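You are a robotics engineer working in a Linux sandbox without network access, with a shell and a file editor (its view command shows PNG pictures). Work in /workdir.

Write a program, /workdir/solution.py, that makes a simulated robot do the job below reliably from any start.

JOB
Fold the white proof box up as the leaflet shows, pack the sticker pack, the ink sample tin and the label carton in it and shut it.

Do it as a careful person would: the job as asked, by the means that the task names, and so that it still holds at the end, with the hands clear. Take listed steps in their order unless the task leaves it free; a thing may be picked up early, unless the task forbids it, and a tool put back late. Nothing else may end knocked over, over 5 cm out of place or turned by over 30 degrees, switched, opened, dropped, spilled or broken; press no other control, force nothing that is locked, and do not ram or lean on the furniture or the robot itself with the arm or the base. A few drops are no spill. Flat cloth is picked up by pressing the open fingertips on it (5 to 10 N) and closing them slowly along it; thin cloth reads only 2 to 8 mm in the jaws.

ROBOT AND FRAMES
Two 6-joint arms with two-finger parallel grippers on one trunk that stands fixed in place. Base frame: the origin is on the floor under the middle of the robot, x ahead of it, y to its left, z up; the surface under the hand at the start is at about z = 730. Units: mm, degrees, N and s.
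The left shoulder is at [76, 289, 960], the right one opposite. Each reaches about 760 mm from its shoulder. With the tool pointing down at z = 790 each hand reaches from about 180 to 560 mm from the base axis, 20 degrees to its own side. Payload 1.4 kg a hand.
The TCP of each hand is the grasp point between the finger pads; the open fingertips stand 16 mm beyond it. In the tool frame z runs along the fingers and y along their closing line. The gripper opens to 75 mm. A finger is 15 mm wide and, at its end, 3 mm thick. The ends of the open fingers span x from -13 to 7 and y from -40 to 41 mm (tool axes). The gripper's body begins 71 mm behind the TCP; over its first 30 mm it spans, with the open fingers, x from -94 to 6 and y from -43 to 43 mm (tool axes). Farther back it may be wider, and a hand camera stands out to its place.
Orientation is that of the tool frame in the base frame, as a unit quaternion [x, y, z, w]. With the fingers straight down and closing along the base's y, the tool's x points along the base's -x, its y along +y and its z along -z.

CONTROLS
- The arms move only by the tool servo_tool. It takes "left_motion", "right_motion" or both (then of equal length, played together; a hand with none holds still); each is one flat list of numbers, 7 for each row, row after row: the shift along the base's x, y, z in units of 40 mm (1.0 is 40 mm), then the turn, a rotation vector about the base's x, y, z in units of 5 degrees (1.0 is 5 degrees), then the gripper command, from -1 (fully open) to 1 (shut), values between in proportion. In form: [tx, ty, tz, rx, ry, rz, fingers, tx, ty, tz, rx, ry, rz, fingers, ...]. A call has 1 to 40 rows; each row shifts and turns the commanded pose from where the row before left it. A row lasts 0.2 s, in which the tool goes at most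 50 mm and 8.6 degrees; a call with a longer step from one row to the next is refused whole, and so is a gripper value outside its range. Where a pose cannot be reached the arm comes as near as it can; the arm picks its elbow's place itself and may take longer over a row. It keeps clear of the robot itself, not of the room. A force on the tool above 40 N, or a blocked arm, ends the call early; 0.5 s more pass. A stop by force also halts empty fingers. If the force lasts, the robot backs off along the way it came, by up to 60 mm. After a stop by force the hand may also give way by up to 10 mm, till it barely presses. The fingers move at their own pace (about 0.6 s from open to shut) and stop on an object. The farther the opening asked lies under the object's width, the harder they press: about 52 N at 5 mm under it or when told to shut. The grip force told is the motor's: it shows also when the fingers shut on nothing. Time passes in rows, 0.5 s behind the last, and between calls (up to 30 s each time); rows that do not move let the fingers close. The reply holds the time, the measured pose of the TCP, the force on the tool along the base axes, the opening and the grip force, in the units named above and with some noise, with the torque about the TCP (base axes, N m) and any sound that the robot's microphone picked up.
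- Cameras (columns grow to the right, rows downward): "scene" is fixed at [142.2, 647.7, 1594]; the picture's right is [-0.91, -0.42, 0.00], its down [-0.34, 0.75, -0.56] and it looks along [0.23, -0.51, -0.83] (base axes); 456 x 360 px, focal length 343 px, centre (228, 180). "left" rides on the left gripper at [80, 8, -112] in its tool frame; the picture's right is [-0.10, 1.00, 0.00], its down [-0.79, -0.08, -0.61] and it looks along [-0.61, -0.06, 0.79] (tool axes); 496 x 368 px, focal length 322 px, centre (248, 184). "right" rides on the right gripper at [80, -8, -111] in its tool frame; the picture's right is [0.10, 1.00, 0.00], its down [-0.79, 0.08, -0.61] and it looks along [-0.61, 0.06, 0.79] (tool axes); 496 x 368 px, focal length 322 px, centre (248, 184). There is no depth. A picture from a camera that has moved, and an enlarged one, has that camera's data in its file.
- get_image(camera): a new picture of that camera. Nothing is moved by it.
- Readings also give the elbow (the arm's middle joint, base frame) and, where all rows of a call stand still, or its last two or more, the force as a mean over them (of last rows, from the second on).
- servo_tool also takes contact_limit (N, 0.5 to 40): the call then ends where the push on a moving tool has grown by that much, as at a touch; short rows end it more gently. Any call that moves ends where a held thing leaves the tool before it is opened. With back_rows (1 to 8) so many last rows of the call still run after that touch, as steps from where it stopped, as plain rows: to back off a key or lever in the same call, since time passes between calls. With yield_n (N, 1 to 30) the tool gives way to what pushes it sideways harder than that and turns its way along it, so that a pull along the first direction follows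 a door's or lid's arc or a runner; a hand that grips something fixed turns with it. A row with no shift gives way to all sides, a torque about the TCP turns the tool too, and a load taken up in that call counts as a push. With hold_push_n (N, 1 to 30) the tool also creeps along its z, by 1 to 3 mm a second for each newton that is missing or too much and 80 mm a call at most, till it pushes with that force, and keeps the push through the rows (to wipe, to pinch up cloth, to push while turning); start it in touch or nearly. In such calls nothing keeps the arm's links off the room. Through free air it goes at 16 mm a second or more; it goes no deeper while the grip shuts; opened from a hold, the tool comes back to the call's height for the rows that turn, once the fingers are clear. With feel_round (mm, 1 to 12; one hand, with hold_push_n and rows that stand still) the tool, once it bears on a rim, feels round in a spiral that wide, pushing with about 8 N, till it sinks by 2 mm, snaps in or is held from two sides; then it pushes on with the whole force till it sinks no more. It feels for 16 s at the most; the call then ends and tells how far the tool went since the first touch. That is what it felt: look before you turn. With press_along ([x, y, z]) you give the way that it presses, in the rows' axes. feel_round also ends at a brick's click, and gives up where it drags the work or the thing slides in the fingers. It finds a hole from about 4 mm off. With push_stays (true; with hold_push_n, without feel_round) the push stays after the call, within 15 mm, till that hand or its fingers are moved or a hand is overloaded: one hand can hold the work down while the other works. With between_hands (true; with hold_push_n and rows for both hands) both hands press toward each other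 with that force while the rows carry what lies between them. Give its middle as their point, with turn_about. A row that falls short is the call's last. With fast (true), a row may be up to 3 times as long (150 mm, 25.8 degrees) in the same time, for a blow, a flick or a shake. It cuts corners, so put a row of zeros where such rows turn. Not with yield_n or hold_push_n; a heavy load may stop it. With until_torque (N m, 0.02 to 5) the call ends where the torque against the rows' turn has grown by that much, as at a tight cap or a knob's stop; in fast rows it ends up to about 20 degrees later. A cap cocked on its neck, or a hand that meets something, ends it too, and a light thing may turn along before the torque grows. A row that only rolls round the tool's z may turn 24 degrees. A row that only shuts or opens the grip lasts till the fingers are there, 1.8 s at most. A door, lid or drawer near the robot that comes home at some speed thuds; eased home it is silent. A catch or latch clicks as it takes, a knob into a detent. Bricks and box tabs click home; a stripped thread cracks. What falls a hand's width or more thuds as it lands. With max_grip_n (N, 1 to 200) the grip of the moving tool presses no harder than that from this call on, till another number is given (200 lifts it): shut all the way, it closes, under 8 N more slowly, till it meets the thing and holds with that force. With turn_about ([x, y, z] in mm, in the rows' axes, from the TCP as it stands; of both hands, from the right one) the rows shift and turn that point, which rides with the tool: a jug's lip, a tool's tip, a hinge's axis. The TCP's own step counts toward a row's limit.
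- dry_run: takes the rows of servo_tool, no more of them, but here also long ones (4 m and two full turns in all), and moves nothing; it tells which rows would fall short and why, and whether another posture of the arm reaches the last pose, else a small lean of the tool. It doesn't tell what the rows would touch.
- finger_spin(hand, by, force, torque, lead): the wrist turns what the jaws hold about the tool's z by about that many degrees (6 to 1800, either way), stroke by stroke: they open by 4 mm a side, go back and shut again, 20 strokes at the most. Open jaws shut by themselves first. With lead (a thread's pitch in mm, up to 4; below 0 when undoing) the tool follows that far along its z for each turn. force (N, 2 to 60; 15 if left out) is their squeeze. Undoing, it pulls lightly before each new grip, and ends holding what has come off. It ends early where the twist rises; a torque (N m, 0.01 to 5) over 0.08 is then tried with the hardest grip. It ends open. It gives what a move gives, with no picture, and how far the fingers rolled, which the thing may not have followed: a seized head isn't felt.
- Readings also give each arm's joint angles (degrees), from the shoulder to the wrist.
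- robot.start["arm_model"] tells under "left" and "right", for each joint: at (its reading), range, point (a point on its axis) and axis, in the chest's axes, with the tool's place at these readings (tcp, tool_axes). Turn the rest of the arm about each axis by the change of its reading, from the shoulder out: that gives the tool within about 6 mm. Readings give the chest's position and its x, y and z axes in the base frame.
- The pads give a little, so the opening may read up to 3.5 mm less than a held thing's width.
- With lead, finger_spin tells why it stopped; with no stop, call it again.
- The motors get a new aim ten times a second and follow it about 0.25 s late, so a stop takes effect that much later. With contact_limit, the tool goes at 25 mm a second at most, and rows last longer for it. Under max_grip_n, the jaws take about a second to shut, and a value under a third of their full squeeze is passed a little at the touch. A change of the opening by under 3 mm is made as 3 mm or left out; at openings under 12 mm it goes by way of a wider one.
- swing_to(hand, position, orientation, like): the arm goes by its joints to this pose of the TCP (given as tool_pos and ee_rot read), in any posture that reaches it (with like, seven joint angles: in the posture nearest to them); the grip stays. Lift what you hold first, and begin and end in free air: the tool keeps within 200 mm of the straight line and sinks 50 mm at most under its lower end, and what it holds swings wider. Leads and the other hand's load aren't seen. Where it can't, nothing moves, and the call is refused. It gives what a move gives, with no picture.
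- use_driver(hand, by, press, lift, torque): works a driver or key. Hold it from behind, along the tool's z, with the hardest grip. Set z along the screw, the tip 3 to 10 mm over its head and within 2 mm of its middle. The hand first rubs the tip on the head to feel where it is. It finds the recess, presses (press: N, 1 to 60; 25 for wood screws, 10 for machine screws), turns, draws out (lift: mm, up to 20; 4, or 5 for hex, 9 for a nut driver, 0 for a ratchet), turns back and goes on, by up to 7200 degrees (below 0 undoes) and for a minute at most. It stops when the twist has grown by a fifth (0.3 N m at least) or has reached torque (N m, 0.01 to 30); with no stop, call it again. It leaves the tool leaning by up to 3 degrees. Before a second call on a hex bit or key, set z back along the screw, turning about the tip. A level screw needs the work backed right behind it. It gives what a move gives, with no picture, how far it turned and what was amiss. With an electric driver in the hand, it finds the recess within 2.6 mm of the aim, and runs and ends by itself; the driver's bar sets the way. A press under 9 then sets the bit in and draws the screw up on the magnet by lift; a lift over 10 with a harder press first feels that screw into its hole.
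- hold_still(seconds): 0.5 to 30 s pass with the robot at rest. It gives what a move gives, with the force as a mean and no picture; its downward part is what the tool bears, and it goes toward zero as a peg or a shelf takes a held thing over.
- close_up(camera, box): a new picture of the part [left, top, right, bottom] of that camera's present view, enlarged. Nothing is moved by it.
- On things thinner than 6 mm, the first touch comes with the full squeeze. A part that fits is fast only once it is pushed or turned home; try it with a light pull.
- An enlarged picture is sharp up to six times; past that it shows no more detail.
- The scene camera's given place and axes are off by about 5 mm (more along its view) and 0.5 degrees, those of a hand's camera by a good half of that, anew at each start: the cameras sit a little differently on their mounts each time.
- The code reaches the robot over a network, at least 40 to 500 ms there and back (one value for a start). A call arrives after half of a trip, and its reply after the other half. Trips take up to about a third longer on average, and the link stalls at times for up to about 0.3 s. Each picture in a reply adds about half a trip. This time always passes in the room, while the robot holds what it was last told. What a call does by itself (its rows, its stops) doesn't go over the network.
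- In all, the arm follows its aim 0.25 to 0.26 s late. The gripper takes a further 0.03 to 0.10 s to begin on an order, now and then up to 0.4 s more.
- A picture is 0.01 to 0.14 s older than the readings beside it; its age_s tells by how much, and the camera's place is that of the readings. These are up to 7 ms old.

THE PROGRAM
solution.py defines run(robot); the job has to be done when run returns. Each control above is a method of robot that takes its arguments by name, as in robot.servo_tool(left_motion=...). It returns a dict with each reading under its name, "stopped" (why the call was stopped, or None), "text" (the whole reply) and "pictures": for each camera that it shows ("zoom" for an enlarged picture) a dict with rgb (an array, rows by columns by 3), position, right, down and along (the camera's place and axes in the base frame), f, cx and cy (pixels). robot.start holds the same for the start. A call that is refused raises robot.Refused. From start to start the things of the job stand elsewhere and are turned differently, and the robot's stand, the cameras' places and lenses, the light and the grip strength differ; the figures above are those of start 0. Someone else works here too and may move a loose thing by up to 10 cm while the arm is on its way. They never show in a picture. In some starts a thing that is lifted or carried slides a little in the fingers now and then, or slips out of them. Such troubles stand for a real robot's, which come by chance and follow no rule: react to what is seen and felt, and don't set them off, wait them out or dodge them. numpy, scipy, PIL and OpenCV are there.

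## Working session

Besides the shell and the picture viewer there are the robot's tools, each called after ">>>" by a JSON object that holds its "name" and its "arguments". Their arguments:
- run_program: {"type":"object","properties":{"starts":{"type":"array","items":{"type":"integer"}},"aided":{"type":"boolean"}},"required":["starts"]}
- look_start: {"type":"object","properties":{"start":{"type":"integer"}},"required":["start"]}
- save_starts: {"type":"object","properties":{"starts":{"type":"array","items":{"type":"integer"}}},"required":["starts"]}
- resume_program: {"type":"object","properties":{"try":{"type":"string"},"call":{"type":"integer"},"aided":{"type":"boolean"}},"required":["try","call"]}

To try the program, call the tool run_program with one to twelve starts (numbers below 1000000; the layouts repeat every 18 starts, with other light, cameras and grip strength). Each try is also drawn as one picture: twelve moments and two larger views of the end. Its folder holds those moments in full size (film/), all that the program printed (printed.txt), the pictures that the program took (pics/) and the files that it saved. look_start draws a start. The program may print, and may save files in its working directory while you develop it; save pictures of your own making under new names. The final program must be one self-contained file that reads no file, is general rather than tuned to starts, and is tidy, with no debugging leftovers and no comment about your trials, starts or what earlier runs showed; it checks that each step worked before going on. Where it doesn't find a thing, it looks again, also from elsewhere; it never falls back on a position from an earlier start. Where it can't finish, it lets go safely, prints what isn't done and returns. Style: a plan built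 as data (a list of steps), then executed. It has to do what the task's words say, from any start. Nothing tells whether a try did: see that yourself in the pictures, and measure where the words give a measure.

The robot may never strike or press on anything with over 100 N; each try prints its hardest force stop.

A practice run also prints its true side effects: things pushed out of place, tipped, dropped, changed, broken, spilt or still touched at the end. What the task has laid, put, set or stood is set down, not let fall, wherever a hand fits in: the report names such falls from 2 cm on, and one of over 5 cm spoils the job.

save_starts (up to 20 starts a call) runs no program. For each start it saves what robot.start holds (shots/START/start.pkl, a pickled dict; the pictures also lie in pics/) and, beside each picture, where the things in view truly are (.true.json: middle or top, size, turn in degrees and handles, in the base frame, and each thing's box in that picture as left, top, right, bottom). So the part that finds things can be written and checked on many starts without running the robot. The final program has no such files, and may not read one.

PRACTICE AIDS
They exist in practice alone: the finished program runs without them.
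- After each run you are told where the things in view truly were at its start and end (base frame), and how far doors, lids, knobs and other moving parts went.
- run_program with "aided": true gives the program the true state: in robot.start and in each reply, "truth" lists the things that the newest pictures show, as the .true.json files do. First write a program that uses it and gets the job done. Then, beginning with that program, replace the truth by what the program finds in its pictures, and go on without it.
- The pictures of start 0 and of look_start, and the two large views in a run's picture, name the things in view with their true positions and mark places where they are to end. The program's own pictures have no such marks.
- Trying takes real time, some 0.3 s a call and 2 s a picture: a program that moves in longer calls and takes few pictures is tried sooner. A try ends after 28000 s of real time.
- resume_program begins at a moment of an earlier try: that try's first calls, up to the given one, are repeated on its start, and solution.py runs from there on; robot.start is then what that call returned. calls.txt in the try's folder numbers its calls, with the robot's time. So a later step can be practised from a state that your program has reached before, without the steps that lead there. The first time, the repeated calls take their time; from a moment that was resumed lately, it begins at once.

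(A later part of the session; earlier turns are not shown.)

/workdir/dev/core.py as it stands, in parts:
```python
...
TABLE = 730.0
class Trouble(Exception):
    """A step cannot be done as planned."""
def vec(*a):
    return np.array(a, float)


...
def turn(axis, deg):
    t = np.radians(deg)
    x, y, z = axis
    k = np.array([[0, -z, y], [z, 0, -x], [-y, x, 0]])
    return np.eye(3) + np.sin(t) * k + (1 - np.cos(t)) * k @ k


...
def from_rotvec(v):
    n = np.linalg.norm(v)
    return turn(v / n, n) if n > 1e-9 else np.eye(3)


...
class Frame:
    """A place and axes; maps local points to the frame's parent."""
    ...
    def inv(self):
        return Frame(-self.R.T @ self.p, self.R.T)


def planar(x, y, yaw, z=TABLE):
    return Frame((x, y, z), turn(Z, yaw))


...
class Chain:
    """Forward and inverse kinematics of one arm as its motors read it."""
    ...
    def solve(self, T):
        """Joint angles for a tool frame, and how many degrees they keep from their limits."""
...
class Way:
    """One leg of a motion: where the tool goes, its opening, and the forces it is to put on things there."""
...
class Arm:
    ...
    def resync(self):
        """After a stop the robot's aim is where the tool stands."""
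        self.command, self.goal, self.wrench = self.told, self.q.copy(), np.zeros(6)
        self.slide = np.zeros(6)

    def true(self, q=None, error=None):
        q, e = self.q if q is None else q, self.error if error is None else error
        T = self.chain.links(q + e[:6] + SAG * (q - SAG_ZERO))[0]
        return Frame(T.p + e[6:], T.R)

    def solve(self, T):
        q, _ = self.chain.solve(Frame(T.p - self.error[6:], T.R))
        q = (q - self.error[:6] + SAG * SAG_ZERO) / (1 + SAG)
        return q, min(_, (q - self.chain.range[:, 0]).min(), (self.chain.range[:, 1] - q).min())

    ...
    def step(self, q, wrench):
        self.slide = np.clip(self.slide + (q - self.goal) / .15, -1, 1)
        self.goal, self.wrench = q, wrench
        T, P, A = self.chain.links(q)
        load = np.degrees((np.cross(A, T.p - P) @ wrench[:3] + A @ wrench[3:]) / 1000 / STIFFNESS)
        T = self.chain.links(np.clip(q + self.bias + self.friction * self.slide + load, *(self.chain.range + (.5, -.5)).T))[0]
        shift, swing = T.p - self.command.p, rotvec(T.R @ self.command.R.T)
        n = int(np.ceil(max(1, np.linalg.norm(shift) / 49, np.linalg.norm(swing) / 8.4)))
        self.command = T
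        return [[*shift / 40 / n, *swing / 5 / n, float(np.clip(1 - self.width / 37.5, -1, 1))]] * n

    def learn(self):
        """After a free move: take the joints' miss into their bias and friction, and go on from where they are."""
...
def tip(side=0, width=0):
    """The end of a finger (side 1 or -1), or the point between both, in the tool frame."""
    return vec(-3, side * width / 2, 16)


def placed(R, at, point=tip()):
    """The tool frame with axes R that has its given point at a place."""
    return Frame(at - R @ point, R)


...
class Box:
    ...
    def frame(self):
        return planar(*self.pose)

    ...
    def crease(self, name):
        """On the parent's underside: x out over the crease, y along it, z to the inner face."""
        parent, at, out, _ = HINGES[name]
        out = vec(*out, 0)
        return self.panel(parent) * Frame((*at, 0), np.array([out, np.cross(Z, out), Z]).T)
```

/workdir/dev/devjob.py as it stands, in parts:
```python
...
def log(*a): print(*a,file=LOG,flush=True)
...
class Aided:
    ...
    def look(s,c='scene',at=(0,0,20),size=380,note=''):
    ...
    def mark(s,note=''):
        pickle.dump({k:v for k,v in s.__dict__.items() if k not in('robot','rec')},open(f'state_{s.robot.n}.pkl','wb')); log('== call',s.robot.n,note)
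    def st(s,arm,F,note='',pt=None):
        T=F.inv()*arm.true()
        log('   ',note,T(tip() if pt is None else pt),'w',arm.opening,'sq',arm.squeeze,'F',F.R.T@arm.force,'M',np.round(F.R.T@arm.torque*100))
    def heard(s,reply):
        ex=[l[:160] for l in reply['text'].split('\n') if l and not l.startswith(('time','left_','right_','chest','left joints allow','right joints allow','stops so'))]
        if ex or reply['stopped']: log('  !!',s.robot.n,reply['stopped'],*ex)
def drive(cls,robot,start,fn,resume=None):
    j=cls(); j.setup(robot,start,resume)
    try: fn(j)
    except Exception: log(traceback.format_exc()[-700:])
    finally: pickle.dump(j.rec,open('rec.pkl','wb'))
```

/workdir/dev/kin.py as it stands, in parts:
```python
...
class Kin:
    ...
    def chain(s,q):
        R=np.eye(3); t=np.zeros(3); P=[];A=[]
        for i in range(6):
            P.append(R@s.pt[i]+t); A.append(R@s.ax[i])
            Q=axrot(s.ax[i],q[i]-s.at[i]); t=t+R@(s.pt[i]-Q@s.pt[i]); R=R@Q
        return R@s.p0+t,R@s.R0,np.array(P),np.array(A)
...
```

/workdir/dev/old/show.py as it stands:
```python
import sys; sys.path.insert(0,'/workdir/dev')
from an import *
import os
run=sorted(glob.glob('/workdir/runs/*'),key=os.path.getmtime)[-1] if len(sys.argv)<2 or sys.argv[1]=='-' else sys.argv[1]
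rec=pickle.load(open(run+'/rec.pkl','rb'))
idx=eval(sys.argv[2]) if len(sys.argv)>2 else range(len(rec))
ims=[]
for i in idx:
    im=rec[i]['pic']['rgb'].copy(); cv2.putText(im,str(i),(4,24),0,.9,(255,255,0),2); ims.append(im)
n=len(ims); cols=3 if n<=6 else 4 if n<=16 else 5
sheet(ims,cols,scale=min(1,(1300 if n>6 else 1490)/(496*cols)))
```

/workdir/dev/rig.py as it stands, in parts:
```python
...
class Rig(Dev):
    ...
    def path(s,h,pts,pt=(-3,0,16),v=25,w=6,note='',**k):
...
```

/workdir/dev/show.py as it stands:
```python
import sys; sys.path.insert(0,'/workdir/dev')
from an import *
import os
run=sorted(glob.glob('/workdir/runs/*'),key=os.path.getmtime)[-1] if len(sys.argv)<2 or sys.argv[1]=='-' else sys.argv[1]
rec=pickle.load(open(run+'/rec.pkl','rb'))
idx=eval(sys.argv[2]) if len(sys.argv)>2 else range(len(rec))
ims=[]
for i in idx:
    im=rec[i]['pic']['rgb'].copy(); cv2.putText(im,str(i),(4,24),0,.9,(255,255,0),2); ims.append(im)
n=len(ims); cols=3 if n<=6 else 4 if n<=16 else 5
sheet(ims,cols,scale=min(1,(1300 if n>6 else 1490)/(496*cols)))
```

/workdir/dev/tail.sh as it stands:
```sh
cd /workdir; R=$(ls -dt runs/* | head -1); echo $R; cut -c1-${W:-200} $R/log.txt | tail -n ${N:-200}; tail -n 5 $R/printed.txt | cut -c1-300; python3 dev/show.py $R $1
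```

```bash
cd /workdir/dev && cat > ops.py <<'E'
from core import *
from itertools import product

OPEN = 75
HULL = np.array([(-44, 0, -90, 62), (-44, 0, -135, 52), (-44, 0, -175, 48), (80, 0, -112, 34), (30, 0, -110, 30), (-20, 0, -40, 34)], float)
PARK = {'left': (250, 520, 900), 'right': (250, -480, 900)}


def fingers(tilt=0, lean=0, flip=1):
    """Tool axes in a crease's frame: fingers down, closing across the crease, leaned along it, then tilted inward."""
    return turn(Y, -tilt) @ turn(X, lean) @ np.array([flip * Y, flip * X, -Z]).T


def spheres(arm, q):
    T, P, _ = arm.chain.links(q)
    links = [(*(P[i] + f * (P[i + 1] - P[i])), 42) for i in (1, 2) for f in np.linspace(.2, 1, 5)]
    return np.r_[np.c_[T(HULL[:, :3]), HULL[:, 3]], links]


def trunk_gap(S):
    d = np.maximum(np.abs(S[:, :3] - (46, 0, 857)) - (116, 432, 18), 0)
    return (np.linalg.norm(d, axis=1) - S[:, 3]).min()


def gap(A, B):
    return (np.linalg.norm(A[:, None, :3] - B[:, :3], axis=2) - A[:, None, 3] - B[:, 3]).min()


class Job:
    def other(self, arm):
        return self.arms['left' if arm.hand == 'right' else 'right']

    def play(self, *parts, free=False, **options):
        """Runs (arm, ways) pairs together; returns the last reply."""
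        rows = {arm.hand: arm.rows(ways) for arm, ways in parts}
        n = max(map(len, rows.values()))
        rows = {h: r + [[0] * 6 + r[-1][6:]] * (n - len(r)) for h, r in rows.items()}
        for i in range(0, n, 40):
            reply = self.robot.servo_tool(**{h + '_motion': [float(x) for row in r[i:i + 40] for x in row] for h, r in rows.items()}, **options)
            self.read(reply)
            if reply['stopped'] or 'out of reach' in reply['text']:
                for arm, _ in parts:
                    arm.resync()
                return reply
        if free:
            for arm, _ in parts:
                arm.learn()
        return reply

    def read(self, reply):
        self.heard(reply)
        for arm in self.arms.values():
            arm.read(reply)

    def move(self, arm, *ways, **options):
        return self.play((arm, ways), **options)

    def wait(self, seconds):
        self.read(self.robot.hold_still(seconds=seconds))

    def settle(self, arm, T, tolerance=.8, tries=3):
        for _ in range(tries):
            if np.linalg.norm(arm.true()(tip()) - T(tip())) < tolerance:
                break
            self.move(arm, Way(T, rows=2), free=True)

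    def travel(self, arm, T, width=None, height=90, tolerance=.8):
        """Up, over and down to a tool frame."""
        now = arm.true()
        up = [Frame((*F.p[:2], max(F.p[2], TABLE + height)), F.R) for F in (now, T)]
        up = [U if arm.solve(U)[1] > 0 else F for U, F in zip(up, (now, T))]
        self.move(arm, Way(up[0], speed=30), Way(up[1], width, speed=36, by_joints=True), Way(T), free=True)
        self.settle(arm, T, tolerance)

    def park(self, arm):
        self.travel(arm, Frame(PARK[arm.hand], np.diag([-1., 1, -1])), tolerance=20)

    def ease(self, arm, poses, beside=None):
        """How comfortably an arm takes these tool frames: degrees from joint limits, or half the millimetres from the robot."""
        worst = 12
        for T in poses:
            q, margin = arm.solve(T)
            worst = min(worst, margin)
            if worst > -3:
                S = spheres(arm, q)
                worst = min(worst, trunk_gap(S) / 2, 99 if beside is None else gap(S, beside) / 2)
        return worst

    def choose(self, options, poses, cost, beside=None):
        """The option (arm first) whose tool frames are taken most comfortably."""
        best = max(((e - cost(*o), e, o) for o in options for e in [self.ease(o[0], poses(*o), beside)]), key=lambda t: (min(t[1], 2), t[0]))
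        self.note('choose', round(best[1], 1), best[2][0].hand, best[2][1:])
        if best[1] < 1:
            raise Trouble('out of reach')
        return best[2]

    def slide_box(self, arm, pose, at=(0, 0)):
        old, new = self.box.frame(), planar(*pose)
        grips = lambda arm, yaw, lean: [F * placed(turn(Z, yaw) @ fingers(0, lean), vec(*at, 3)) for F in (old, new)]
        _, yaw, lean = self.choose(product([arm], range(0, 360, 30), (-30, -15, 0, 15, 30)), grips, lambda a, y, l: .2 * abs(l))
        T0, T1 = grips(arm, yaw, lean)
        push = [(tip(), -8 * Z)]
        self.travel(arm, Frame(T0.p + 20 * Z, T0.R), OPEN, tolerance=3)
        self.move(arm, Way(T0, speed=10), Way(T0, push=push), Way(T1, push=push, speed=12), Way(T1, push=push, rows=2), Way(T1, rows=1), Way(Frame(T1.p + 30 * Z, T1.R)))

    def nip(self, arms, name, length, places, top, squeeze=18, press=27):
        """Pinches a flat panel's edge against a finger pressed on its parent and tips it up."""
        C, angle = self.box.crease(name), np.radians(self.box.angle[name])
        inside = min(OPEN - 7 - length * np.cos(angle), 25)
        width = min(OPEN, inside + length + 8)

        def pose(along, lean, flip, tilt, z, w=width, s=-inside):
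            return C * placed(fingers(tilt, lean, flip), vec(s, along, z), tip(-flip, w))
        arm, along, lean, flip = self.choose(product(arms, places, range(-30, 31, 10), (1, -1)),
                                             lambda a, *o: [pose(*o, -2, 25), pose(*o, top, 3)], lambda a, c, l, f: .25 * abs(l) + .02 * abs(c))
        self.travel(arm, pose(along, lean, flip, -2.3, 22 + length * np.sin(angle)), width)
        seat = [(tip(-flip, width), -20 * Z), (tip(flip, width), -6 * Z)]
        self.move(arm, Way(pose(along, lean, flip, -2.3, 3), speed=10), Way(pose(along, lean, flip, -2.3, 1), push=seat))
        self.st(arm, C, 'seat A', tip(-flip, width)); self.st(arm, C, 'seat B', tip(flip, width))
        self.move(arm, Way(width=0, push=seat, rows=8), max_grip_n=squeeze)
        w = arm.opening
        s = (C.inv() * arm.true())(tip(-flip, w))[0]
        self.st(arm, C, 'shut', tip(-flip, w))
        for t in np.linspace(0, top, 4)[1:]:
            self.move(arm, Way(pose(along, lean, flip, t, 1, w, s), push=[(tip(-flip, w), -press * Z), (tip(flip, w), (4 + .15 * t) * Z)], speed=16))
            self.st(arm, C, f'tilt {t:.0f}', tip(-flip, arm.opening))
            if arm.opening < 30:
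                break
            w = arm.opening
        self.look(arm.hand, note='top')
        self.move(arm, Way(pose(along, lean, flip, t, 6, w, s), rows=2), Way(pose(along, lean, flip, t, 8, OPEN, s), OPEN, rows=3),
                  Way(pose(along, lean, flip, t / 2, 45, OPEN, s)))
        self.look(arm.hand, note='rest')
        return arm

    def bend(self, arms, name, length, places, top=138, seconds=15, slant=17):
        """Takes a raised panel by its faces, folds it far over and holds it there."""
        C, angle = self.box.crease(name), self.box.angle[name]
        slant = min(slant, max(0, 75 - angle))
        edge = length * np.cos(np.radians(angle))
        width = min(50, edge + 16)

        def pose(along, lean, flip, tilt, s, z, point=tip()):
            return C * placed(fingers(tilt, lean, flip), vec(s, along, z + 7 * abs(np.sin(np.radians(lean)))), point)
        arm, along, lean, flip = self.choose(product(arms, places, range(-40, 41, 10), (1, -1)),
                                             lambda a, *o: [pose(*o, -slant, edge + 12, 50, tip(o[2], width)), pose(*o, top - 90, 0, 8), pose(*o, 0, 0, 60)],
                                             lambda a, c, l, f: .15 * abs(l) + .02 * abs(c))
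        o, outer = (along, lean, flip), tip(flip, width)
        self.travel(arm, pose(*o, -slant, edge + 14, length * np.sin(np.radians(angle)) + 15, outer), width, tolerance=2)
        self.move(arm, Way(pose(*o, -slant, edge + 8, 4, outer), speed=12), Way(pose(*o, -slant, edge - 2, 1, outer)))
        s = (C.inv() * arm.true())(tip())[0]
        self.st(arm, C, 'down')
        sin = np.sin(np.radians(slant))
        for w in (.7 * width, .45 * width, 12, 0):
            self.move(arm, Way(pose(*o, -slant, s, 2 + w / 2 * sin + 6 * (w < 15)), w, rows=4), max_grip_n=40)
        self.st(arm, C, 'shut')
        self.look(arm.hand, note='held')
        self.move(arm, Way(pose(*o, 0, s, 8)), Way(pose(*o, top - 90, s - 5, 7)))
        self.wait(seconds)
        self.st(arm, C, 'over')
        self.look(arm.hand, note='over')
        self.move(arm, Way(pose(*o, -6, s + 1, 9)), Way(pose(*o, -6, s + 1, 11), 30, rows=3), Way(pose(*o, -3, s + 5, 65)))
        self.look(arm.hand, note='rest')
E
cat > mock.py <<'E'
import sys,os,pickle,json,runpy; sys.path.insert(0,'/workdir/dev')
from core import *
s=int(sys.argv[1]); st=pickle.load(open(f'/workdir/shots/{s}/start.pkl','rb'))
th={}
for c in ['scene','left','right']:
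    for t in json.load(open(f'/workdir/shots/{s}/pics/000_{c}.true.json'))['things']: th[t['name']]=t
st['truth']=list(th.values())
os.chdir('/tmp')
import devjob
JOB=[]
_s=devjob.Aided.setup
def setup(j,*a):
    _s(j,*a); r=j.robot.r; r.c={h:x.command for h,x in j.arms.items()}; r.w={h:x.opening for h,x in j.arms.items()}; r.arms=j.arms
devjob.Aided.setup=setup
class M:
    start=st
    def __init__(s): s.K={h:Chain(st,h) for h in('left','right')}
    def servo_tool(s,**k):
        out=dict(stopped=None,text='',time=0)
        for h in s.K:
            for r in np.reshape(k.get(h+'_motion',[]),(-1,7)):
                assert np.linalg.norm(r[:3])*40<=50 and np.linalg.norm(r[3:6])*5<=8.6,r
                T=s.c[h]; s.c[h]=Frame(T.p+r[:3]*40,from_rotvec(r[3:6]*5)@T.R); s.w[h]=37.5*(1-r[6])
            q=s.arms[h].goal; T=s.K[h].links(q)[0]
            out.update({h+'_tool_pos':T.p,h+'_ee_rot':Rot.from_matrix(T.R).as_quat(),h+'_joint angles':np.insert(q,2,0),h+'_contact_force':[0,0,0],h+'_gripper_width':max(s.w[h],60 if 'max_grip_n' in k and k['max_grip_n']<25 else s.w[h]),h+'_wrist_torque':[0,0,0],h+'_gripper_force':0})
        return out
    def get_image(s,camera): return dict(pictures={camera:st['pictures'][camera]},truth=[])
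    def hold_still(s,seconds): return s.servo_tool()
    def close_up(s,camera,box): return s.get_image(camera)
runpy.run_path('/workdir/solution.py')['run'](M()); print(''.join(l for l in open('/tmp/log.txt') if not l.startswith(('    ','  pic')) or 'File' in l)[-2500:])
E
cat >> devjob.py <<'E'
from ops import *
import ops
class J(Aided,Job):
    def note(s,*a): log('  ',*a)
E
cat > /workdir/solution.py <<'E'
import sys
sys.path.insert(0,'/workdir/dev')
from devjob import *
def run(robot): drive(J,robot,13,go)
def go(j):
    L,R=j.arms['left'],j.arms['right']
    j.park(R)
    j.slide_box(L,(410,85,-10)); j.box.pose=vec(410,85,-10); j.look(); j.mark('slid')
    for name,pose in (('left side',(360,85,-12)),('right side',(400,85,-10))):
        for i in range(3):
            j.nip([L],name,48.6,(-40,0,40),42)
            if j.box.angle[name]>22: break
        j.bend([L],name,48.6,(-40,0,40)); j.mark(name)
        j.slide_box(L,pose); j.box.pose=vec(*pose); j.look(); j.mark('slid')
E
cd /workdir; python3 dev/mock.py 13
```

```text
   choose 12 left (0, 0)
== call 4 slid
   choose 12 left (0, 20, 1)
   choose 12 left (0, 20, 1)
   choose 12 left (0, 20, 1)
   choose 12 left (0, 40, 1)
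== call 37 left side
   choose 12 left (0, 0)
== call 40 slid
   choose 12 left (0, 0, 1)
   choose 12 left (0, 0, 1)
   choose 12 left (0, 0, 1)
   choose 9.9 left (-40, -40, -1)
== call 73 right side
   choose 12 left (0, 0)
== call 76 slid
```

>>> {"name": "run_program", "arguments": {"starts": [13], "aided": true}}

```text
start 13: the program ran to its end; ended at 174 s after 80 calls; force stops 0; side effects: none; picture: runs/028_start13/film.png
truly, at the start (base frame, mm): white proof box middle [362.0, 59.0, 731.0], turned -11.0 degrees; sticker pack middle [306.0, -268.0, 749.0], turned -82.0 degrees; white proof box inside top [362.0, 61.0, 733.0], turned -11.0 degrees; ink sample tin middle [394.0, -265.0, 753.0], turned -85.0 degrees; label carton middle [483.0, -249.0, 752.0], turned -89.0 degrees; white proof box left side middle [247.0, 81.0, 731.0], turned to 0.0 degrees (shut 90.0, open 0.0); proofs board middle [398.0, -260.0, 737.0], turned -85.0 degrees; white proof box left front ear middle [226.0, -29.0, 731.0], turned to -0.0 degrees (shut 90.0, open 0.0); white proof box front wall middle [340.0, -51.0, 731.0], turned to -0.0 degrees (shut 90.0, open 0.0); white proof box inner wall middle [330.0, -106.0, 731.0], turned to -0.0 degrees (shut 90.0, open 0.0); white proof box wall top middle [335.0, -79.0, 731.0], turned to -0.0 degrees (shut 90.0, open 0.0); white proof box left back ear middle [269.0, 190.0, 731.0], turned to 0.0 degrees (shut 90.0, open 0.0); white proof box back wall middle [383.0, 169.0, 731.0], turned to -0.0 degrees (shut 90.0, open 0.0); white proof box right side middle [476.0, 37.0, 731.0], turned to 0.0 degrees (shut 90.0, open 0.0); white proof box right front ear middle [455.0, -74.0, 731.0], turned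 to -0.0 degrees (shut 90.0, open 0.0); white proof box right back ear middle [497.0, 146.0, 731.0], turned to 0.0 degrees (shut 90.0, open 0.0)
truly, at the end (base frame, mm): white proof box middle [390.0, 72.0, 732.0], turned -9.0 degrees; sticker pack middle [306.0, -268.0, 749.0], turned -82.0 degrees; white proof box inside top [391.0, 74.0, 733.0], turned -9.0 degrees; ink sample tin middle [394.0, -265.0, 753.0], turned -85.0 degrees; label carton middle [483.0, -249.0, 752.0], turned -89.0 degrees; white proof box right side middle [505.0, 54.0, 737.0], turned to 11.9 degrees (shut 90.0, open 0.0); white proof box right front ear middle [487.0, -57.0, 737.0], turned to 0.0 degrees (shut 90.0, open 0.0); white proof box right back ear middle [522.0, 164.0, 737.0], turned to 1.0 degrees (shut 90.0, open 0.0); white proof box front wall middle [373.0, -38.0, 732.0], turned to 0.1 degrees (shut 90.0, open 0.0); white proof box back wall middle [408.0, 182.0, 732.0], turned to 0.0 degrees (shut 90.0, open 0.0); white proof box wall top middle [368.0, -66.0, 732.0], turned to 0.0 degrees (shut 90.0, open 0.0); white proof box inner wall middle [364.0, -94.0, 732.0], turned to 0.0 degrees (shut 90.0, open 0.0); white proof box left side middle [296.0, 87.0, 756.0], turned to 80.6 degrees (shut 90.0, open 0.0); white proof box left front ear middle [278.0, -24.0, 756.0], turned to -1.1 degrees (shut 90.0, open 0.0); white proof box left back ear middle [314.0, 197.0, 756.0], turned to 1.2 degrees (shut 90.0, open 0.0); box leaflet middle [733.0, 126.0, 863.0], turned -105.0 degrees
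truly, parts that move: white proof box left side turns from 90 (shut) to 0 (open) degrees: 0 at the start, 0 to 136.6 on the way, 80.6 at the end; white proof box left front ear turns from 90 (shut) to 0 (open) degrees: -0 at the start, -3 to -0 on the way, -1.1 at the end; white proof box front wall turns from 90 (shut) to 0 (open) degrees: -0 at the start, -0 to 0.1 on the way, 0.1 at the end; white proof box inner wall turns from 90 (shut) to 0 (open) degrees: -0 at the start, -0 to -0 on the way, 0 at the end; white proof box wall top turns from 90 (shut) to 0 (open) degrees: -0 at the start, -0 to -0 on the way, 0 at the end; white proof box left back ear turns from 90 (shut) to 0 (open) degrees: 0 at the start, -3.1 to 1.4 on the way, 1.2 at the end; white proof box back wall turns from 90 (shut) to 0 (open) degrees: -0 at the start, -0 to 0.1 on the way, 0 at the end; white proof box right side turns from 90 (shut) to 0 (open) degrees: 0 at the start, 0 to 30.7 on the way, 11.9 at the end
```

```bash
cd /workdir; sh dev/tail.sh
```

```text
runs/028_start13
   choose 12 left (0, 0)
  pic0  [391.5  72.   -8.9] tilt 0 
== call 4 slid
   choose 12 left (-40, 10, 1)
    seat A [ -7.  -46.2  -6.9] w 74.9 sq 0.0 F [-1.   2.1 24.8] M [-16.   4.  -9.]
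    seat B [ 68.  -46.1  -6.2] w 74.9 sq 0.0 F [-1.   2.1 24.8] M [-16.   4.  -9.]
    shut [ -1.6 -46.2  -6.7] w 64.0 sq 14.9 F [-0.1  0.9 26.5] M [-12.  63.   4.]
    tilt 14 [ -1.5 -45.6  -1.5] w 59.5 sq 9.4 F [-0.9  0.9 18.8] M [-15.  77. -11.]
    tilt 28 [  6.7 -45.5   0.5] w 36.8 sq 0.2 F [-0.1  0.7 16.5] M [-15.  22.  -7.]
    tilt 42 [  8.7 -45.4   1. ] w 5.4 sq 0.1 F [ 2.3 -0.7 14.3] M [-19.  -5.  -1.]
  pic1 top [384.8  73.7  -9.1] tilt 0 LS=10
  pic2 rest [385.4  73.4  -9.1] tilt 0 LS=10
   choose 12 left (-40, 10, 1)
    seat A [ -9.4 -45.5  -6.5] w 74.9 sq 0.1 F [-0.9  0.9 25.6] M [-16. -21. -17.]
    seat B [ 65.5 -45.5  -6. ] w 74.9 sq 0.1 F [-0.9  0.9 25.6] M [-16. -21. -17.]
    shut [ -2.8 -45.9  -6.5] w 64.0 sq 14.9 F [ 1.1  3.2 24.9] M [-19.  70.  13.]
    tilt 14 [ -3.7 -44.7  -1. ] w 59.2 sq 9.7 F [-0.6  0.4 22.7] M [-21.  85.  -8.]
    tilt 28 [  2.7 -44.7   0.7] w 47.7 sq 3.5 F [-1.   0.3 18.8] M [ -6.  47. -20.]
    tilt 42 [  3.5 -44.3   0.7] w 45.8 sq 14.6 F [ 2.2 -1.4 18.2] M [ 10.  37. -13.]
  pic3 top [383.1  74.3  -9.2] tilt 0 LS=55
  pic4 rest [384.9  73.3  -8.8] tilt 0 LS=25
   choose 12 left (0, 30, 1)
    down [20.3 -0.2  9.2] w 50.9 sq 0.0 F [1.7 0.6 1.1] M [7. 0. 4.]
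  !! 33 stopped in row 4 (left hand): the held thing left the tool; the commanded pose is now the measured one stopped in row 4 (left hand): the held thing left the tool; the commanded pose is now the
    shut [ 1.4  9.5 30.1] w 2.6 sq 52.1 F [ 2.8 -3.6  9.1] M [-27.  33.  12.]
  pic5 held [400.8  61.5  -8.8] tilt 0 LS=64
    over [ 1.9 12.4 27.3] w 2.2 sq 51.7 F [-0.3  0.7  5.8] M [18.  7.  8.]
  pic6 over [354.3  63.6 -10.5] tilt 0 LS=137 LFE=-3 LBE=-3
  pic7 rest [356.   61.1  -9.4] tilt 0 LS=81 LFE=-1 LBE=1 RBE=1
== call 40 left side
   choose 12 left (0, 0)
  pic8  [398.4  63.4 -10.1] tilt 0 LS=81 LFE=-1 LBE=1 RBE=1
== call 45 slid
   choose 11.9 left (0, 0, -1)
    seat A [-23.3   3.7  -7.1] w 74.6 sq 0.0 F [ 1.2 -0.9 24.9] M [ 3. 95. -1.]
    seat B [ 51.6   4.1 -11.5] w 74.6 sq 0.0 F [ 1.2 -0.9 24.9] M [ 3. 95. -1.]
    shut [-20.9   3.5  -6.9] w 66.6 sq 14.9 F [ 0.5  0.6 25.8] M [ 3. 63.  5.]
    tilt 14 [-19.3   2.9  -3.6] w 60.8 sq 0.1 F [ 1.8 -0.8 16.8] M [-5. 57. -7.]
    tilt 28 [-12.8   7.4  -3.6] w 0.0 sq 11.7 F [ 0.2 -1.  10.7] M [-2. -1.  1.]
  pic9 top [403.3  64.1  -9.6] tilt 0 LS=81 RS=5 LFE=-1 LBE=1 RBE=1
  pic10 rest [403.3  64.1  -9.6] tilt 0 LS=81 RS=5 LFE=-1 LBE=1 RBE=1
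   choose 12 left (40, 0, -1)
    seat A [-25.2  44.3  -5.9] w 74.6 sq 0.1 F [ 0.3 -0.  24.3] M [-5. 10.  4.]
    seat B [ 49.6  44.3 -10.5] w 74.6 sq 0.1 F [ 0.3 -0.  24.3] M [-5. 10.  4.]
    shut [-23.2  44.1  -6.7] w 69.1 sq 15.2 F [-0.  -0.3 24.6] M [ 3. 67. -7.]
    tilt 14 [-19.8  42.7  -3.5] w 61.4 sq 0.0 F [ 1.7 -0.2 17.4] M [-4. 57. -4.]
    tilt 28 [-18.5  44.1  -4.2] w 32.6 sq 0.0 F [ 3.  -1.2 11.4] M [-2.  8. -7.]
  !! 65 stopped in row 4 (left hand): the arm was blocked (hand on something outside); the commanded pose is now the measured one stopped in row 4 (left hand): the arm was blocked (hand on something o
    tilt 42 [-15.2  44.6   2.3] w 0.0 sq 39.5 F [-0.7  0.4  1.8] M [-3. -7.  1.]
  pic11 top [401.6  67.1  -9.1] tilt 0 LS=81 RS=8 LFE=-1? LBE=1 RBE=1
  pic12 rest [400.9  66.7  -9.3] tilt 0 LS=81 RS=8 LFE=-1? LBE=1 RBE=1
   choose 11.6 left (0, 0, -1)
    seat A [-26.5   2.6  -6.6] w 74.9 sq 0.0 F [-0.4  0.1 25.7] M [-9. 22.  5.]
    seat B [ 48.3   2.3 -11.2] w 74.9 sq 0.0 F [-0.4  0.1 25.7] M [-9. 22.  5.]
    shut [-22.6   3.2  -6.7] w 69.1 sq 14.6 F [-1.   0.2 26.1] M [-1. 58. -6.]
    tilt 14 [-20.5   2.8  -3.8] w 63.0 sq 5.9 F [ 3.3 -1.9 13.8] M [ -3.  65. -12.]
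    tilt 28 [-15.4   4.8  -4. ] w 42.6 sq 0.1 F [ 2.7  0.3 12.9] M [ 0. 18.  2.]
  !! 77 stopped in row 4 (left hand): the arm was blocked (hand on something outside); the commanded pose is now the measured one stopped in row 4 (left hand): the arm was blocked (hand on something o
    tilt 42 [-13.    6.3   2.7] w 9.3 sq 0.0 F [0.2 0.2 0.8] M [-6. -6.  3.]
  pic13 top [390.3  72.1  -9.1] tilt 0 LS=81 RS=12 LFE=-1 LBE=1 RBE=1
  pic14 rest [390.3  72.1  -9.1] tilt 0 LS=81 RS=12 LFE=-1 LBE=1 RBE=1
   choose -1.4 left (-40, -40, -1)
 (1, -1)),
                             ~~~~~~~~~~~^^^^^^^^^^^^^^^^^^^^^^^^^^^^^^^^^^^^^^^^^^^^^^^^^^^^
                                         lambda a, *o: [pose(*o, -slant, edge + 12, 50, tip(o[2], width)), pose(*o, top - 90, 0, 8), pose(*o, 0, 0, 60)],
                                         ^^^^^^^^^^^^^^^^^^^^^^^^^^^^^^^^^^^^^^^^^^^^^^^^^^^^^^^^^^^^^^^^^^^^^^^^^^^^^^^^^^^^^^^^^^^^^^^^^^^^^^^^^^^^^^^^
                                         lambda a, c, l, f: .15 * abs(l) + .02 * abs(c))
                                         ^^^^^^^^^^^^^^^^^^^^^^^^^^^^^^^^^^^^^^^^^^^^^^^
  File "/workdir/dev/ops.py", line 94, in choose
    raise Trouble('out of reach')
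core.Trouble: out of reach
```

View /tmp/m.png

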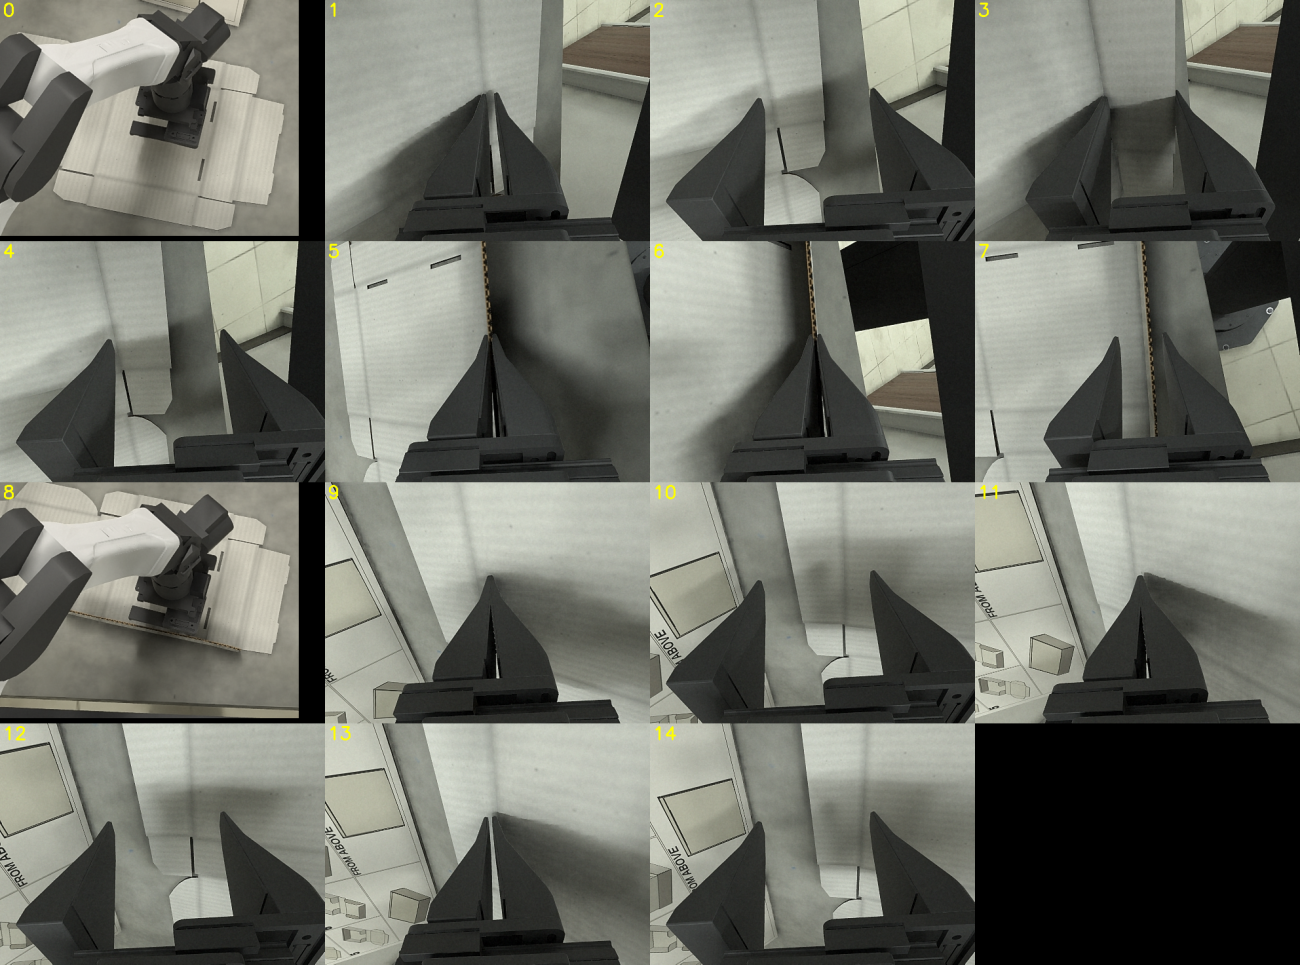

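```bash
cd /workdir/dev && python3 - <<'E'
import re
s=open('ops.py').read()
a=s.index("    def nip("); b=s.index("    def bend(")
s=s[:a]+'''    def nip(self, arms, name, length, places, top, press=16, close=2.5, step=8.4, fast=False):
        """Pinches a flat panel's edge against a finger pressed on its parent and tips it up."""
        C, angle = self.box.crease(name), np.radians(self.box.angle[name])
        inside = min(OPEN - 6 - length * np.cos(angle), 28)
        width = min(OPEN, inside + length + 8)

        def pose(along, lean, flip, tilt, z, w=width, s=-inside):
            return C * placed(fingers(tilt, lean, flip), vec(s, along, z), tip(-flip, w))
        arm, along, lean, flip = self.choose(product(arms, places, range(-30, 31, 10), (1, -1)),
                                             lambda a, *o: [pose(*o, -2, 25), pose(*o, top, 3)], lambda a, c, l, f: .25 * abs(l) + .02 * abs(c))
        o = along, lean, flip
        self.travel(arm, pose(*o, -2.3, 18 + length * np.sin(angle)), width)
        seat = [(tip(-flip, width), -8 * Z), (tip(flip, width), -6 * Z)]
        self.move(arm, Way(pose(*o, -2.3, 3), speed=10), Way(pose(*o, -2.3, 0), push=seat))
        self.st(arm, C, 'seat A', tip(-flip, width))
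        self.move(arm, Way(width=0, push=seat, rows=7), max_grip_n=9)
        w = arm.opening
        s = (C.inv() * arm.true())(tip(-flip, w))[0]
        self.st(arm, C, 'shut', tip(-flip, w))
        ways = [Way(pose(*o, -2.3, -2, w, s), w - 1, push=[(tip(-flip, w), -press * Z), (tip(flip, w), -2 * Z)], rows=2)]
        n = int(round(top / step))
        for k in range(1, n + 1):
            t, v = top * k / n - 2.3, w - 1 - close * k
            ways.append(Way(pose(*o, t, -2, v, s + .4 * close * k), v, push=[(tip(-flip, v), -(press + 3 + .08 * t) * Z), (tip(flip, v), (3 + .08 * t) * Z)], rows=1))
        self.move(arm, *ways, max_grip_n=200)
        self.st(arm, C, f'top', tip(-flip, arm.opening))
        self.look(arm.hand, note='top')
        self.move(arm, Way(pose(*o, t, 6, v, s), rows=2), Way(pose(*o, t, 8, OPEN, s), OPEN, rows=3), Way(pose(*o, t / 2, 45, OPEN, s)))
        self.look(arm.hand, note='rest')
        return arm

'''+s[b:]
s=s.replace("n = int(np.ceil(max(1, np.linalg.norm(shift) / 49, np.linalg.norm(swing) / 8.4)))","XX")
open('ops.py','w').write(s)
E
cat > /workdir/solution.py <<'E'
import sys
sys.path.insert(0,'/workdir/dev')
from devjob import *
def run(robot): drive(J,robot,13,go)
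def go(j):
    L,R=j.arms['left'],j.arms['right']
    j.park(R)
    j.slide_box(L,(410,85,-10)); j.box.pose=vec(410,85,-10); j.look(); j.mark('slid')
    j.nip([L],'right side',48.6,(0,40),42,step=7)
    j.nip([L],'left side',48.6,(-40,0,40),42,step=7)
    j.nip([L],'lid flap',40.7,(-30,0,30),42,step=7)
    j.nip([L],'left lid wing',41.2,(-20,0,20),42,step=7)
    j.nip([L],'right lid wing',41.2,(-20,0,20),42,step=7)
    j.park(L)
    j.nip([R],'wall top',52.7,(0,),42,step=7)
    j.look()
E
cd /workdir; python3 dev/mock.py 13
```

```text
   choose 12 left (0, 0)
== call 4 slid
   choose 12 left (0, 0, -1)
   choose 12 left (0, 20, 1)
   choose 12 left (0, 0, 1)
   choose 11.8 left (-20, -30, -1)
   choose 12 left (0, 0, 1)
   choose 12 right (0, 30, -1)
```

>>> {"name": "run_program", "arguments": {"starts": [13], "aided": true}}

```text
start 13: the program ran to its end; ended at 132 s after 66 calls; force stops 1, the hardest at 46 N; side effects: proof box roll is still touched; proof box inner is still touched; picture: runs/029_start13/film.png
truly, at the start (base frame, mm): white proof box middle [362.0, 59.0, 731.0], turned -11.0 degrees; sticker pack middle [306.0, -268.0, 749.0], turned -82.0 degrees; white proof box inside top [362.0, 61.0, 733.0], turned -11.0 degrees; ink sample tin middle [394.0, -265.0, 753.0], turned -85.0 degrees; label carton middle [483.0, -249.0, 752.0], turned -89.0 degrees; white proof box left side middle [247.0, 81.0, 731.0], turned to 0.0 degrees (shut 90.0, open 0.0); proofs board middle [398.0, -260.0, 737.0], turned -85.0 degrees; white proof box left front ear middle [226.0, -29.0, 731.0], turned to -0.0 degrees (shut 90.0, open 0.0); white proof box front wall middle [340.0, -51.0, 731.0], turned to -0.0 degrees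 (shut 90.0, open 0.0); white proof box inner wall middle [330.0, -106.0, 731.0], turned to -0.0 degrees (shut 90.0, open 0.0); white proof box wall top middle [335.0, -79.0, 731.0], turned to -0.0 degrees (shut 90.0, open 0.0); white proof box left back ear middle [269.0, 190.0, 731.0], turned to 0.0 degrees (shut 90.0, open 0.0); white proof box back wall middle [383.0, 169.0, 731.0], turned to -0.0 degrees (shut 90.0, open 0.0); white proof box right side middle [476.0, 37.0, 731.0], turned to 0.0 degrees (shut 90.0, open 0.0); white proof box right front ear middle [455.0, -74.0, 731.0], turned to -0.0 degrees (shut 90.0, open 0.0); white proof box right back ear middle [497.0, 146.0, 731.0], turned to 0.0 degrees (shut 90.0, open 0.0)
truly, at the end (base frame, mm): white proof box middle [372.0, 36.0, 732.0], turned -14.0 degrees; sticker pack middle [306.0, -268.0, 749.0], turned -82.0 degrees; white proof box inside top [373.0, 38.0, 733.0], turned -14.0 degrees; ink sample tin middle [394.0, -265.0, 753.0], turned -85.0 degrees; label carton middle [483.0, -249.0, 752.0], turned -89.0 degrees; white proof box inner wall middle [332.0, -127.0, 732.0], turned to 1.1 degrees (shut 90.0, open 0.0); white proof box wall top middle [338.0, -100.0, 732.0], turned to -0.8 degrees (shut 90.0, open 0.0); white proof box front wall middle [345.0, -72.0, 732.0], turned to -0.0 degrees (shut 90.0, open 0.0); white proof box left front ear middle [232.0, -45.0, 732.0], turned to 0.0 degrees (shut 90.0, open 0.0); white proof box right front ear middle [458.0, -101.0, 732.0], turned to 0.0 degrees (shut 90.0, open 0.0); proofs board middle [398.0, -260.0, 737.0], turned -85.0 degrees; white proof box left side middle [259.0, 64.0, 732.0], turned to 0.2 degrees (shut 90.0,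 open 0.0); white proof box right side middle [485.0, 8.0, 732.0], turned to 0.0 degrees (shut 90.0, open 0.0); white proof box back wall middle [399.0, 145.0, 731.0], turned to 0.0 degrees (shut 90.0, open 0.0); white proof box left back ear middle [286.0, 172.0, 732.0], turned to 0.0 degrees (shut 90.0, open 0.0); white proof box right back ear middle [512.0, 116.0, 732.0], turned to 0.0 degrees (shut 90.0, open 0.0)
truly, parts that move: white proof box left side turns from 90 (shut) to 0 (open) degrees: 0 at the start, 0 to 0.2 on the way, 0.2 at the end; white proof box left front ear turns from 90 (shut) to 0 (open) degrees: -0 at the start, -0 to -0 on the way, 0 at the end; white proof box front wall turns from 90 (shut) to 0 (open) degrees: -0 at the start, -0 to -0 on the way, -0 at the end; white proof box inner wall turns from 90 (shut) to 0 (open) degrees: -0 at the start, -0.1 to 1.1 on the way, 1.1 at the end; white proof box wall top turns from 90 (shut) to 0 (open) degrees: -0 at the start, -0.8 to 0.3 on the way, -0.8 at the end; white proof box left back ear turns from 90 (shut) to 0 (open) degrees: 0 at the start, 0 to 0 on the way, 0 at the end; white proof box back wall turns from 90 (shut) to 0 (open) degrees: -0 at the start, -0.1 to -0 on the way, 0 at the end; white proof box right side turns from 90 (shut) to 0 (open) degrees: 0 at the start, 0 to 0.1 on the way, 0 at the end
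```

```bash
cd /workdir; sh dev/tail.sh
```

```text
runs/029_start13
   choose 12 left (0, 0)
  pic0  [391.5  72.2  -9. ] tilt 0 
== call 4 slid
   choose 11.4 left (0, 0, -1)
    seat A [-24.2   2.3  -3.5] w 74.9 sq 0.1 F [-1.8  0.6 14.1] M [ 0.  6. -7.]
    shut [-21.7   1.8  -3.5] w 68.8 sq 9.4 F [ 2.4  0.2 15.2] M [  9.  52. -11.]
  !! 8 stopped in row 8 (left hand): the arm was blocked (hand on something outside); the commanded pose is now the measured one stopped in row 8 (left hand): the arm was blocked (hand on something ou
    top [-9.2 -1.6  5.1] w 51.8 sq 0.1 F [ 1.6 -1.2 -0.1] M [-6. -8.  5.]
  pic1 top [391.   72.3  -8.9] tilt 0 
  pic2 rest [387.8  73.2  -9.4] tilt 0 
   choose 12 left (-40, 10, 1)
    seat A [-15.9 -42.5  -1.8] w 74.9 sq 0.0 F [-0.4 -2.3 20.8] M [-23. -47. -20.]
    shut [-12.3 -42.   -1.8] w 66.9 sq 6.0 F [ 2.9 -3.2 24.6] M [-21.   7. -10.]
    top [-10.6 -42.3  -0.1] w 52.5 sq 0.0 F [ 0.5 -0.  18.9] M [-16.  27.   1.]
  pic3 top [385.7  73.8  -9.4] tilt 0 
  pic4 rest [385.7  73.6  -9.4] tilt 0 
   choose 12 left (0, 0, 1)
    seat A [-28.    1.8  -1.9] w 74.6 sq 0.1 F [-2.7  1.8 17.3] M [  7. -45.   3.]
    shut [-23.7   1.6  -2.2] w 68.2 sq 5.9 F [-1.3  0.5 16.3] M [10. -4.  3.]
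    top [-17.9   0.5  -0.8] w 50.6 sq 0.1 F [-1.5  1.5 22.5] M [ 5. 33. -4.]
  pic5 top [385.8  74.   -9.5] tilt 0 FL=6
  pic6 rest [385.   71.4  -9.4] tilt 0 FL=6
   choose 7.8 left (0, 0, -1)
    seat A [-30.9  -0.8   2.4] w 74.6 sq 0.0 F [-1.9  1.5 23.7] M [  8. -90.  10.]
    shut [ 3.3 -1.  -1.7] w 38.7 sq 8.7 F [ 0.8  3.5 25.1] M [  2. -27.   3.]
    top [ 3.5  0.4 -1. ] w 24.6 sq 0.0 F [ 1.3  0.1 16.7] M [9. 8. 1.]
  pic7 top [385.4  71.3  -9.4] tilt 0 FL=6
  pic8 rest [386.   71.1  -9.8] tilt 0 FL=6
   choose 12 left (0, 0, 1)
    seat A [-24.5  -0.5  -2.7] w 74.9 sq 0.1 F [ 1.  -0.  13.3] M [-0. 55.  4.]
    shut [-23.8  -0.3  -3.4] w 61.4 sq 9.7 F [ 0.4 -0.9 15.8] M [-0. 50.  7.]
  !! 48 stopped in row 8 (left hand): the force on the tool passed its limit at 46 N (the readings are from after the stop); the commanded pose is now the measured one stopped in row 8 (left hand): th
    top [-8.1  3.  -3.5] w 47.4 sq 0.6 F [-2.2  0.  -3.9] M [ -0. -10.   3.]
  pic9 top [397.5  72.   -9.5] tilt 0 FL=6
  pic10 rest [397.   71.9  -9.4] tilt 0 FL=6
   choose 12 right (0, 30, -1)
    seat A [-15.4  -5.1   1.2] w 74.6 sq 0.0 F [-2.1  0.4 15. ] M [  0. -58.   0.]
    shut [-3.3 -4.8 -0.3] w 60.8 sq 5.7 F [-0.7 -1.  17.1] M [-0. -6.  3.]
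  !! 62 None right hand out of reach, approached as far as the arm can: row 1 (row 1: the arm would meet the robot's body; short by 10.0 mm and 2.0 degrees)
    top [-3.3 -4.8 -0.3] w 60.8 sq 6.0 F [ 0.  -0.9 17.3] M [-4. -9.  0.]
  pic11 top [396.8  69.3  -9.4] tilt 0 FL=6?
  pic12 rest [372.1  36.2 -13.9] tilt 0 WT=-1 IW=1 FL=6?
  pic13  [372.1  36.2 -13.9] tilt 0 WT=-1 IW=1 FL=6?
```

```bash
cd /workdir; cat > solution.py <<'E'
import sys
sys.path.insert(0,'/workdir/dev')
from devjob import *
def run(robot): drive(J,robot,13,go,('029_start13',4))
def stroke(j,arm,name,length,o,inside,grip,press,top,mode='',step=7):
    C=j.box.crease(name); th=np.radians(j.box.angle[name]); flip=o[2]
    width=min(75,inside+length*np.cos(th)+10)
    def pose(tilt,z,w=width,s=-inside): return C*placed(fingers(tilt,o[1],flip),vec(s,o[0],z),tip(-flip,w))
    log(name,inside,grip,press,top,mode)
    t0=-np.degrees(3/width)
    j.travel(arm,pose(t0,18+length*np.sin(th)),width)
    seat=[(tip(-flip,width),-press*Z),(tip(flip,width),-7*Z)]
    j.move(arm,Way(pose(t0,3),speed=10),Way(pose(t0,2),push=seat))
    j.move(arm,Way(width=0,push=seat,rows=6),max_grip_n=grip)
    w=arm.opening; s=(C.inv()*arm.true())(tip(-flip,w))[0]; j.st(arm,C,'shut',tip(-flip,w))
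    t=t0
    if mode=='probe':
        for d in (1,2,4,6,9,12):
            j.move(arm,Way(width=w-d,push=seat,rows=2),max_grip_n=200); j.st(arm,C,f'w-{d}',tip(-flip,w))
    elif mode=='creep':
        for k in range(2): j.look(arm.hand); j.wait(10); j.st(arm,C,'creep',tip(-flip,w))
    else:
        n=int(round(top/step)); ways=[]
        for k in range(1,n+1):
            t=t0+top*k/n; v=w-3-3*k if mode=='pos' else 0; u=v or w
            ways.append(Way(pose(t,1,u,s),v,push=[(tip(-flip,u),-(press+5)*Z),(tip(flip,u),(1+.1*t)*Z)],rows=1))
        j.move(arm,*ways,**({'max_grip_n':200} if mode=='pos' else {})); j.st(arm,C,'top',tip(-flip,arm.opening))
    j.look(arm.hand,note='top'); w=arm.opening
    j.move(arm,Way(pose(t,6,w,s),rows=2),Way(pose(t,8,w,s),min(75,w+20),rows=3),Way(pose(t/2,45,w,s)))
    j.look(arm.hand,note='rest')
def go(j):
    L,R=j.arms['left'],j.arms['right']
    stroke(j,L,'lid flap',40.7,(0,0,1),20,15,20,0,'probe')
    stroke(j,L,'lid flap',40.7,(0,0,1),0,18,22,42)
    stroke(j,L,'right lid wing',41.2,(0,0,1),20,25,25,42)
    stroke(j,L,'right lid wing',41.2,(0,0,1),20,20,25,0,'creep')
    stroke(j,L,'right side',48.6,(0,0,-1),0,18,22,42)
    stroke(j,L,'right side',48.6,(0,0,-1),18,15,20,42,'pos')
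    stroke(j,L,'left side',48.6,(0,10,1),18,15,20,42,'pos')
E
python3 dev/mock.py 13
```

```text
lid flap 20 15 20 0 probe
lid flap 0 18 22 42 
right lid wing 20 25 25 42 
right lid wing 20 20 25 0 creep
right side 0 18 22 42 
right side 18 15 20 42 pos
left side 18 15 20 42 pos
```

>>> {"name": "resume_program", "arguments": {"try": "029_start13", "call": 4, "aided": true}}

```text
start 13: the program ran to its end; ended at 145 s after 66 calls; force stops 0; side effects: none; picture: runs/030_start13/film.png
truly, at the start (base frame, mm): white proof box middle [362.0, 59.0, 731.0], turned -11.0 degrees; sticker pack middle [306.0, -268.0, 749.0], turned -82.0 degrees; white proof box inside top [362.0, 61.0, 733.0], turned -11.0 degrees; ink sample tin middle [394.0, -265.0, 753.0], turned -85.0 degrees; label carton middle [483.0, -249.0, 752.0], turned -89.0 degrees; white proof box left side middle [247.0, 81.0, 731.0], turned to 0.0 degrees (shut 90.0, open 0.0); proofs board middle [398.0, -260.0, 737.0], turned -85.0 degrees; white proof box left front ear middle [226.0, -29.0, 731.0], turned to -0.0 degrees (shut 90.0, open 0.0); white proof box front wall middle [340.0, -51.0, 731.0], turned to -0.0 degrees (shut 90.0, open 0.0); white proof box inner wall middle [330.0, -106.0, 731.0], turned to -0.0 degrees (shut 90.0, open 0.0); white proof box wall top middle [335.0, -79.0, 731.0], turned to -0.0 degrees (shut 90.0, open 0.0); white proof box left back ear middle [269.0, 190.0, 731.0], turned to 0.0 degrees (shut 90.0, open 0.0); white proof box back wall middle [383.0, 169.0, 731.0], turned to -0.0 degrees (shut 90.0, open 0.0); white proof box right side middle [476.0, 37.0, 731.0], turned to 0.0 degrees (shut 90.0, open 0.0); white proof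 box right front ear middle [455.0, -74.0, 731.0], turned to -0.0 degrees (shut 90.0, open 0.0); white proof box right back ear middle [497.0, 146.0, 731.0], turned to 0.0 degrees (shut 90.0, open 0.0)
truly, at the end (base frame, mm): white proof box middle [385.0, 66.0, 732.0], turned -7.0 degrees; sticker pack middle [306.0, -268.0, 749.0], turned -82.0 degrees; white proof box inside top [385.0, 68.0, 733.0], turned -7.0 degrees; ink sample tin middle [394.0, -265.0, 753.0], turned -85.0 degrees; label carton middle [483.0, -249.0, 752.0], turned -89.0 degrees; white proof box right side middle [500.0, 52.0, 732.0], turned to 0.0 degrees (shut 90.0, open 0.0); white proof box right front ear middle [487.0, -59.0, 732.0], turned to 0.1 degrees (shut 90.0, open 0.0); white proof box right back ear middle [513.0, 163.0, 732.0], turned to 0.2 degrees (shut 90.0, open 0.0); white proof box front wall middle [372.0, -45.0, 732.0], turned to 0.0 degrees (shut 90.0, open 0.0); white proof box back wall middle [398.0, 177.0, 732.0], turned to 0.0 degrees (shut 90.0, open 0.0); white proof box wall top middle [368.0, -73.0, 732.0], turned to 0.0 degrees (shut 90.0, open 0.0); white proof box inner wall middle [365.0, -101.0, 732.0], turned to 0.0 degrees (shut 90.0, open 0.0); white proof box left side middle [269.0, 80.0, 732.0], turned to 0.0 degrees (shut 90.0, open 0.0); white proof box left front ear middle [256.0, -32.0, 732.0], turned to 0.0 degrees (shut 90.0, open 0.0); white proof box left back ear middle [282.0, 190.0, 732.0], turned to 0.0 degrees (shut 90.0, open 0.0); white proof box right lid wing middle [516.0, 274.0, 735.0], turned to 9.4 degrees (shut 90.0, open 0.0)
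truly, parts that move: white proof box left side turns from 90 (shut) to 0 (open) degrees: 0 at the start, 0 to 0 on the way, 0 at the end; white proof box left front ear turns from 90 (shut) to 0 (open) degrees: -0 at the start, -0 to -0 on the way, 0 at the end; white proof box front wall turns from 90 (shut) to 0 (open) degrees: -0 at the start, -0 to -0 on the way, 0 at the end; white proof box inner wall turns from 90 (shut) to 0 (open) degrees: -0 at the start, -0 to -0 on the way, 0 at the end; white proof box wall top turns from 90 (shut) to 0 (open) degrees: -0 at the start, -0 to -0 on the way, 0 at the end; white proof box left back ear turns from 90 (shut) to 0 (open) degrees: 0 at the start, 0 to 0 on the way, 0 at the end; white proof box back wall turns from 90 (shut) to 0 (open) degrees: -0 at the start, -0.1 to -0 on the way, 0 at the end; white proof box right side turns from 90 (shut) to 0 (open) degrees: 0 at the start, -0.1 to 0 on the way, 0 at the end
```

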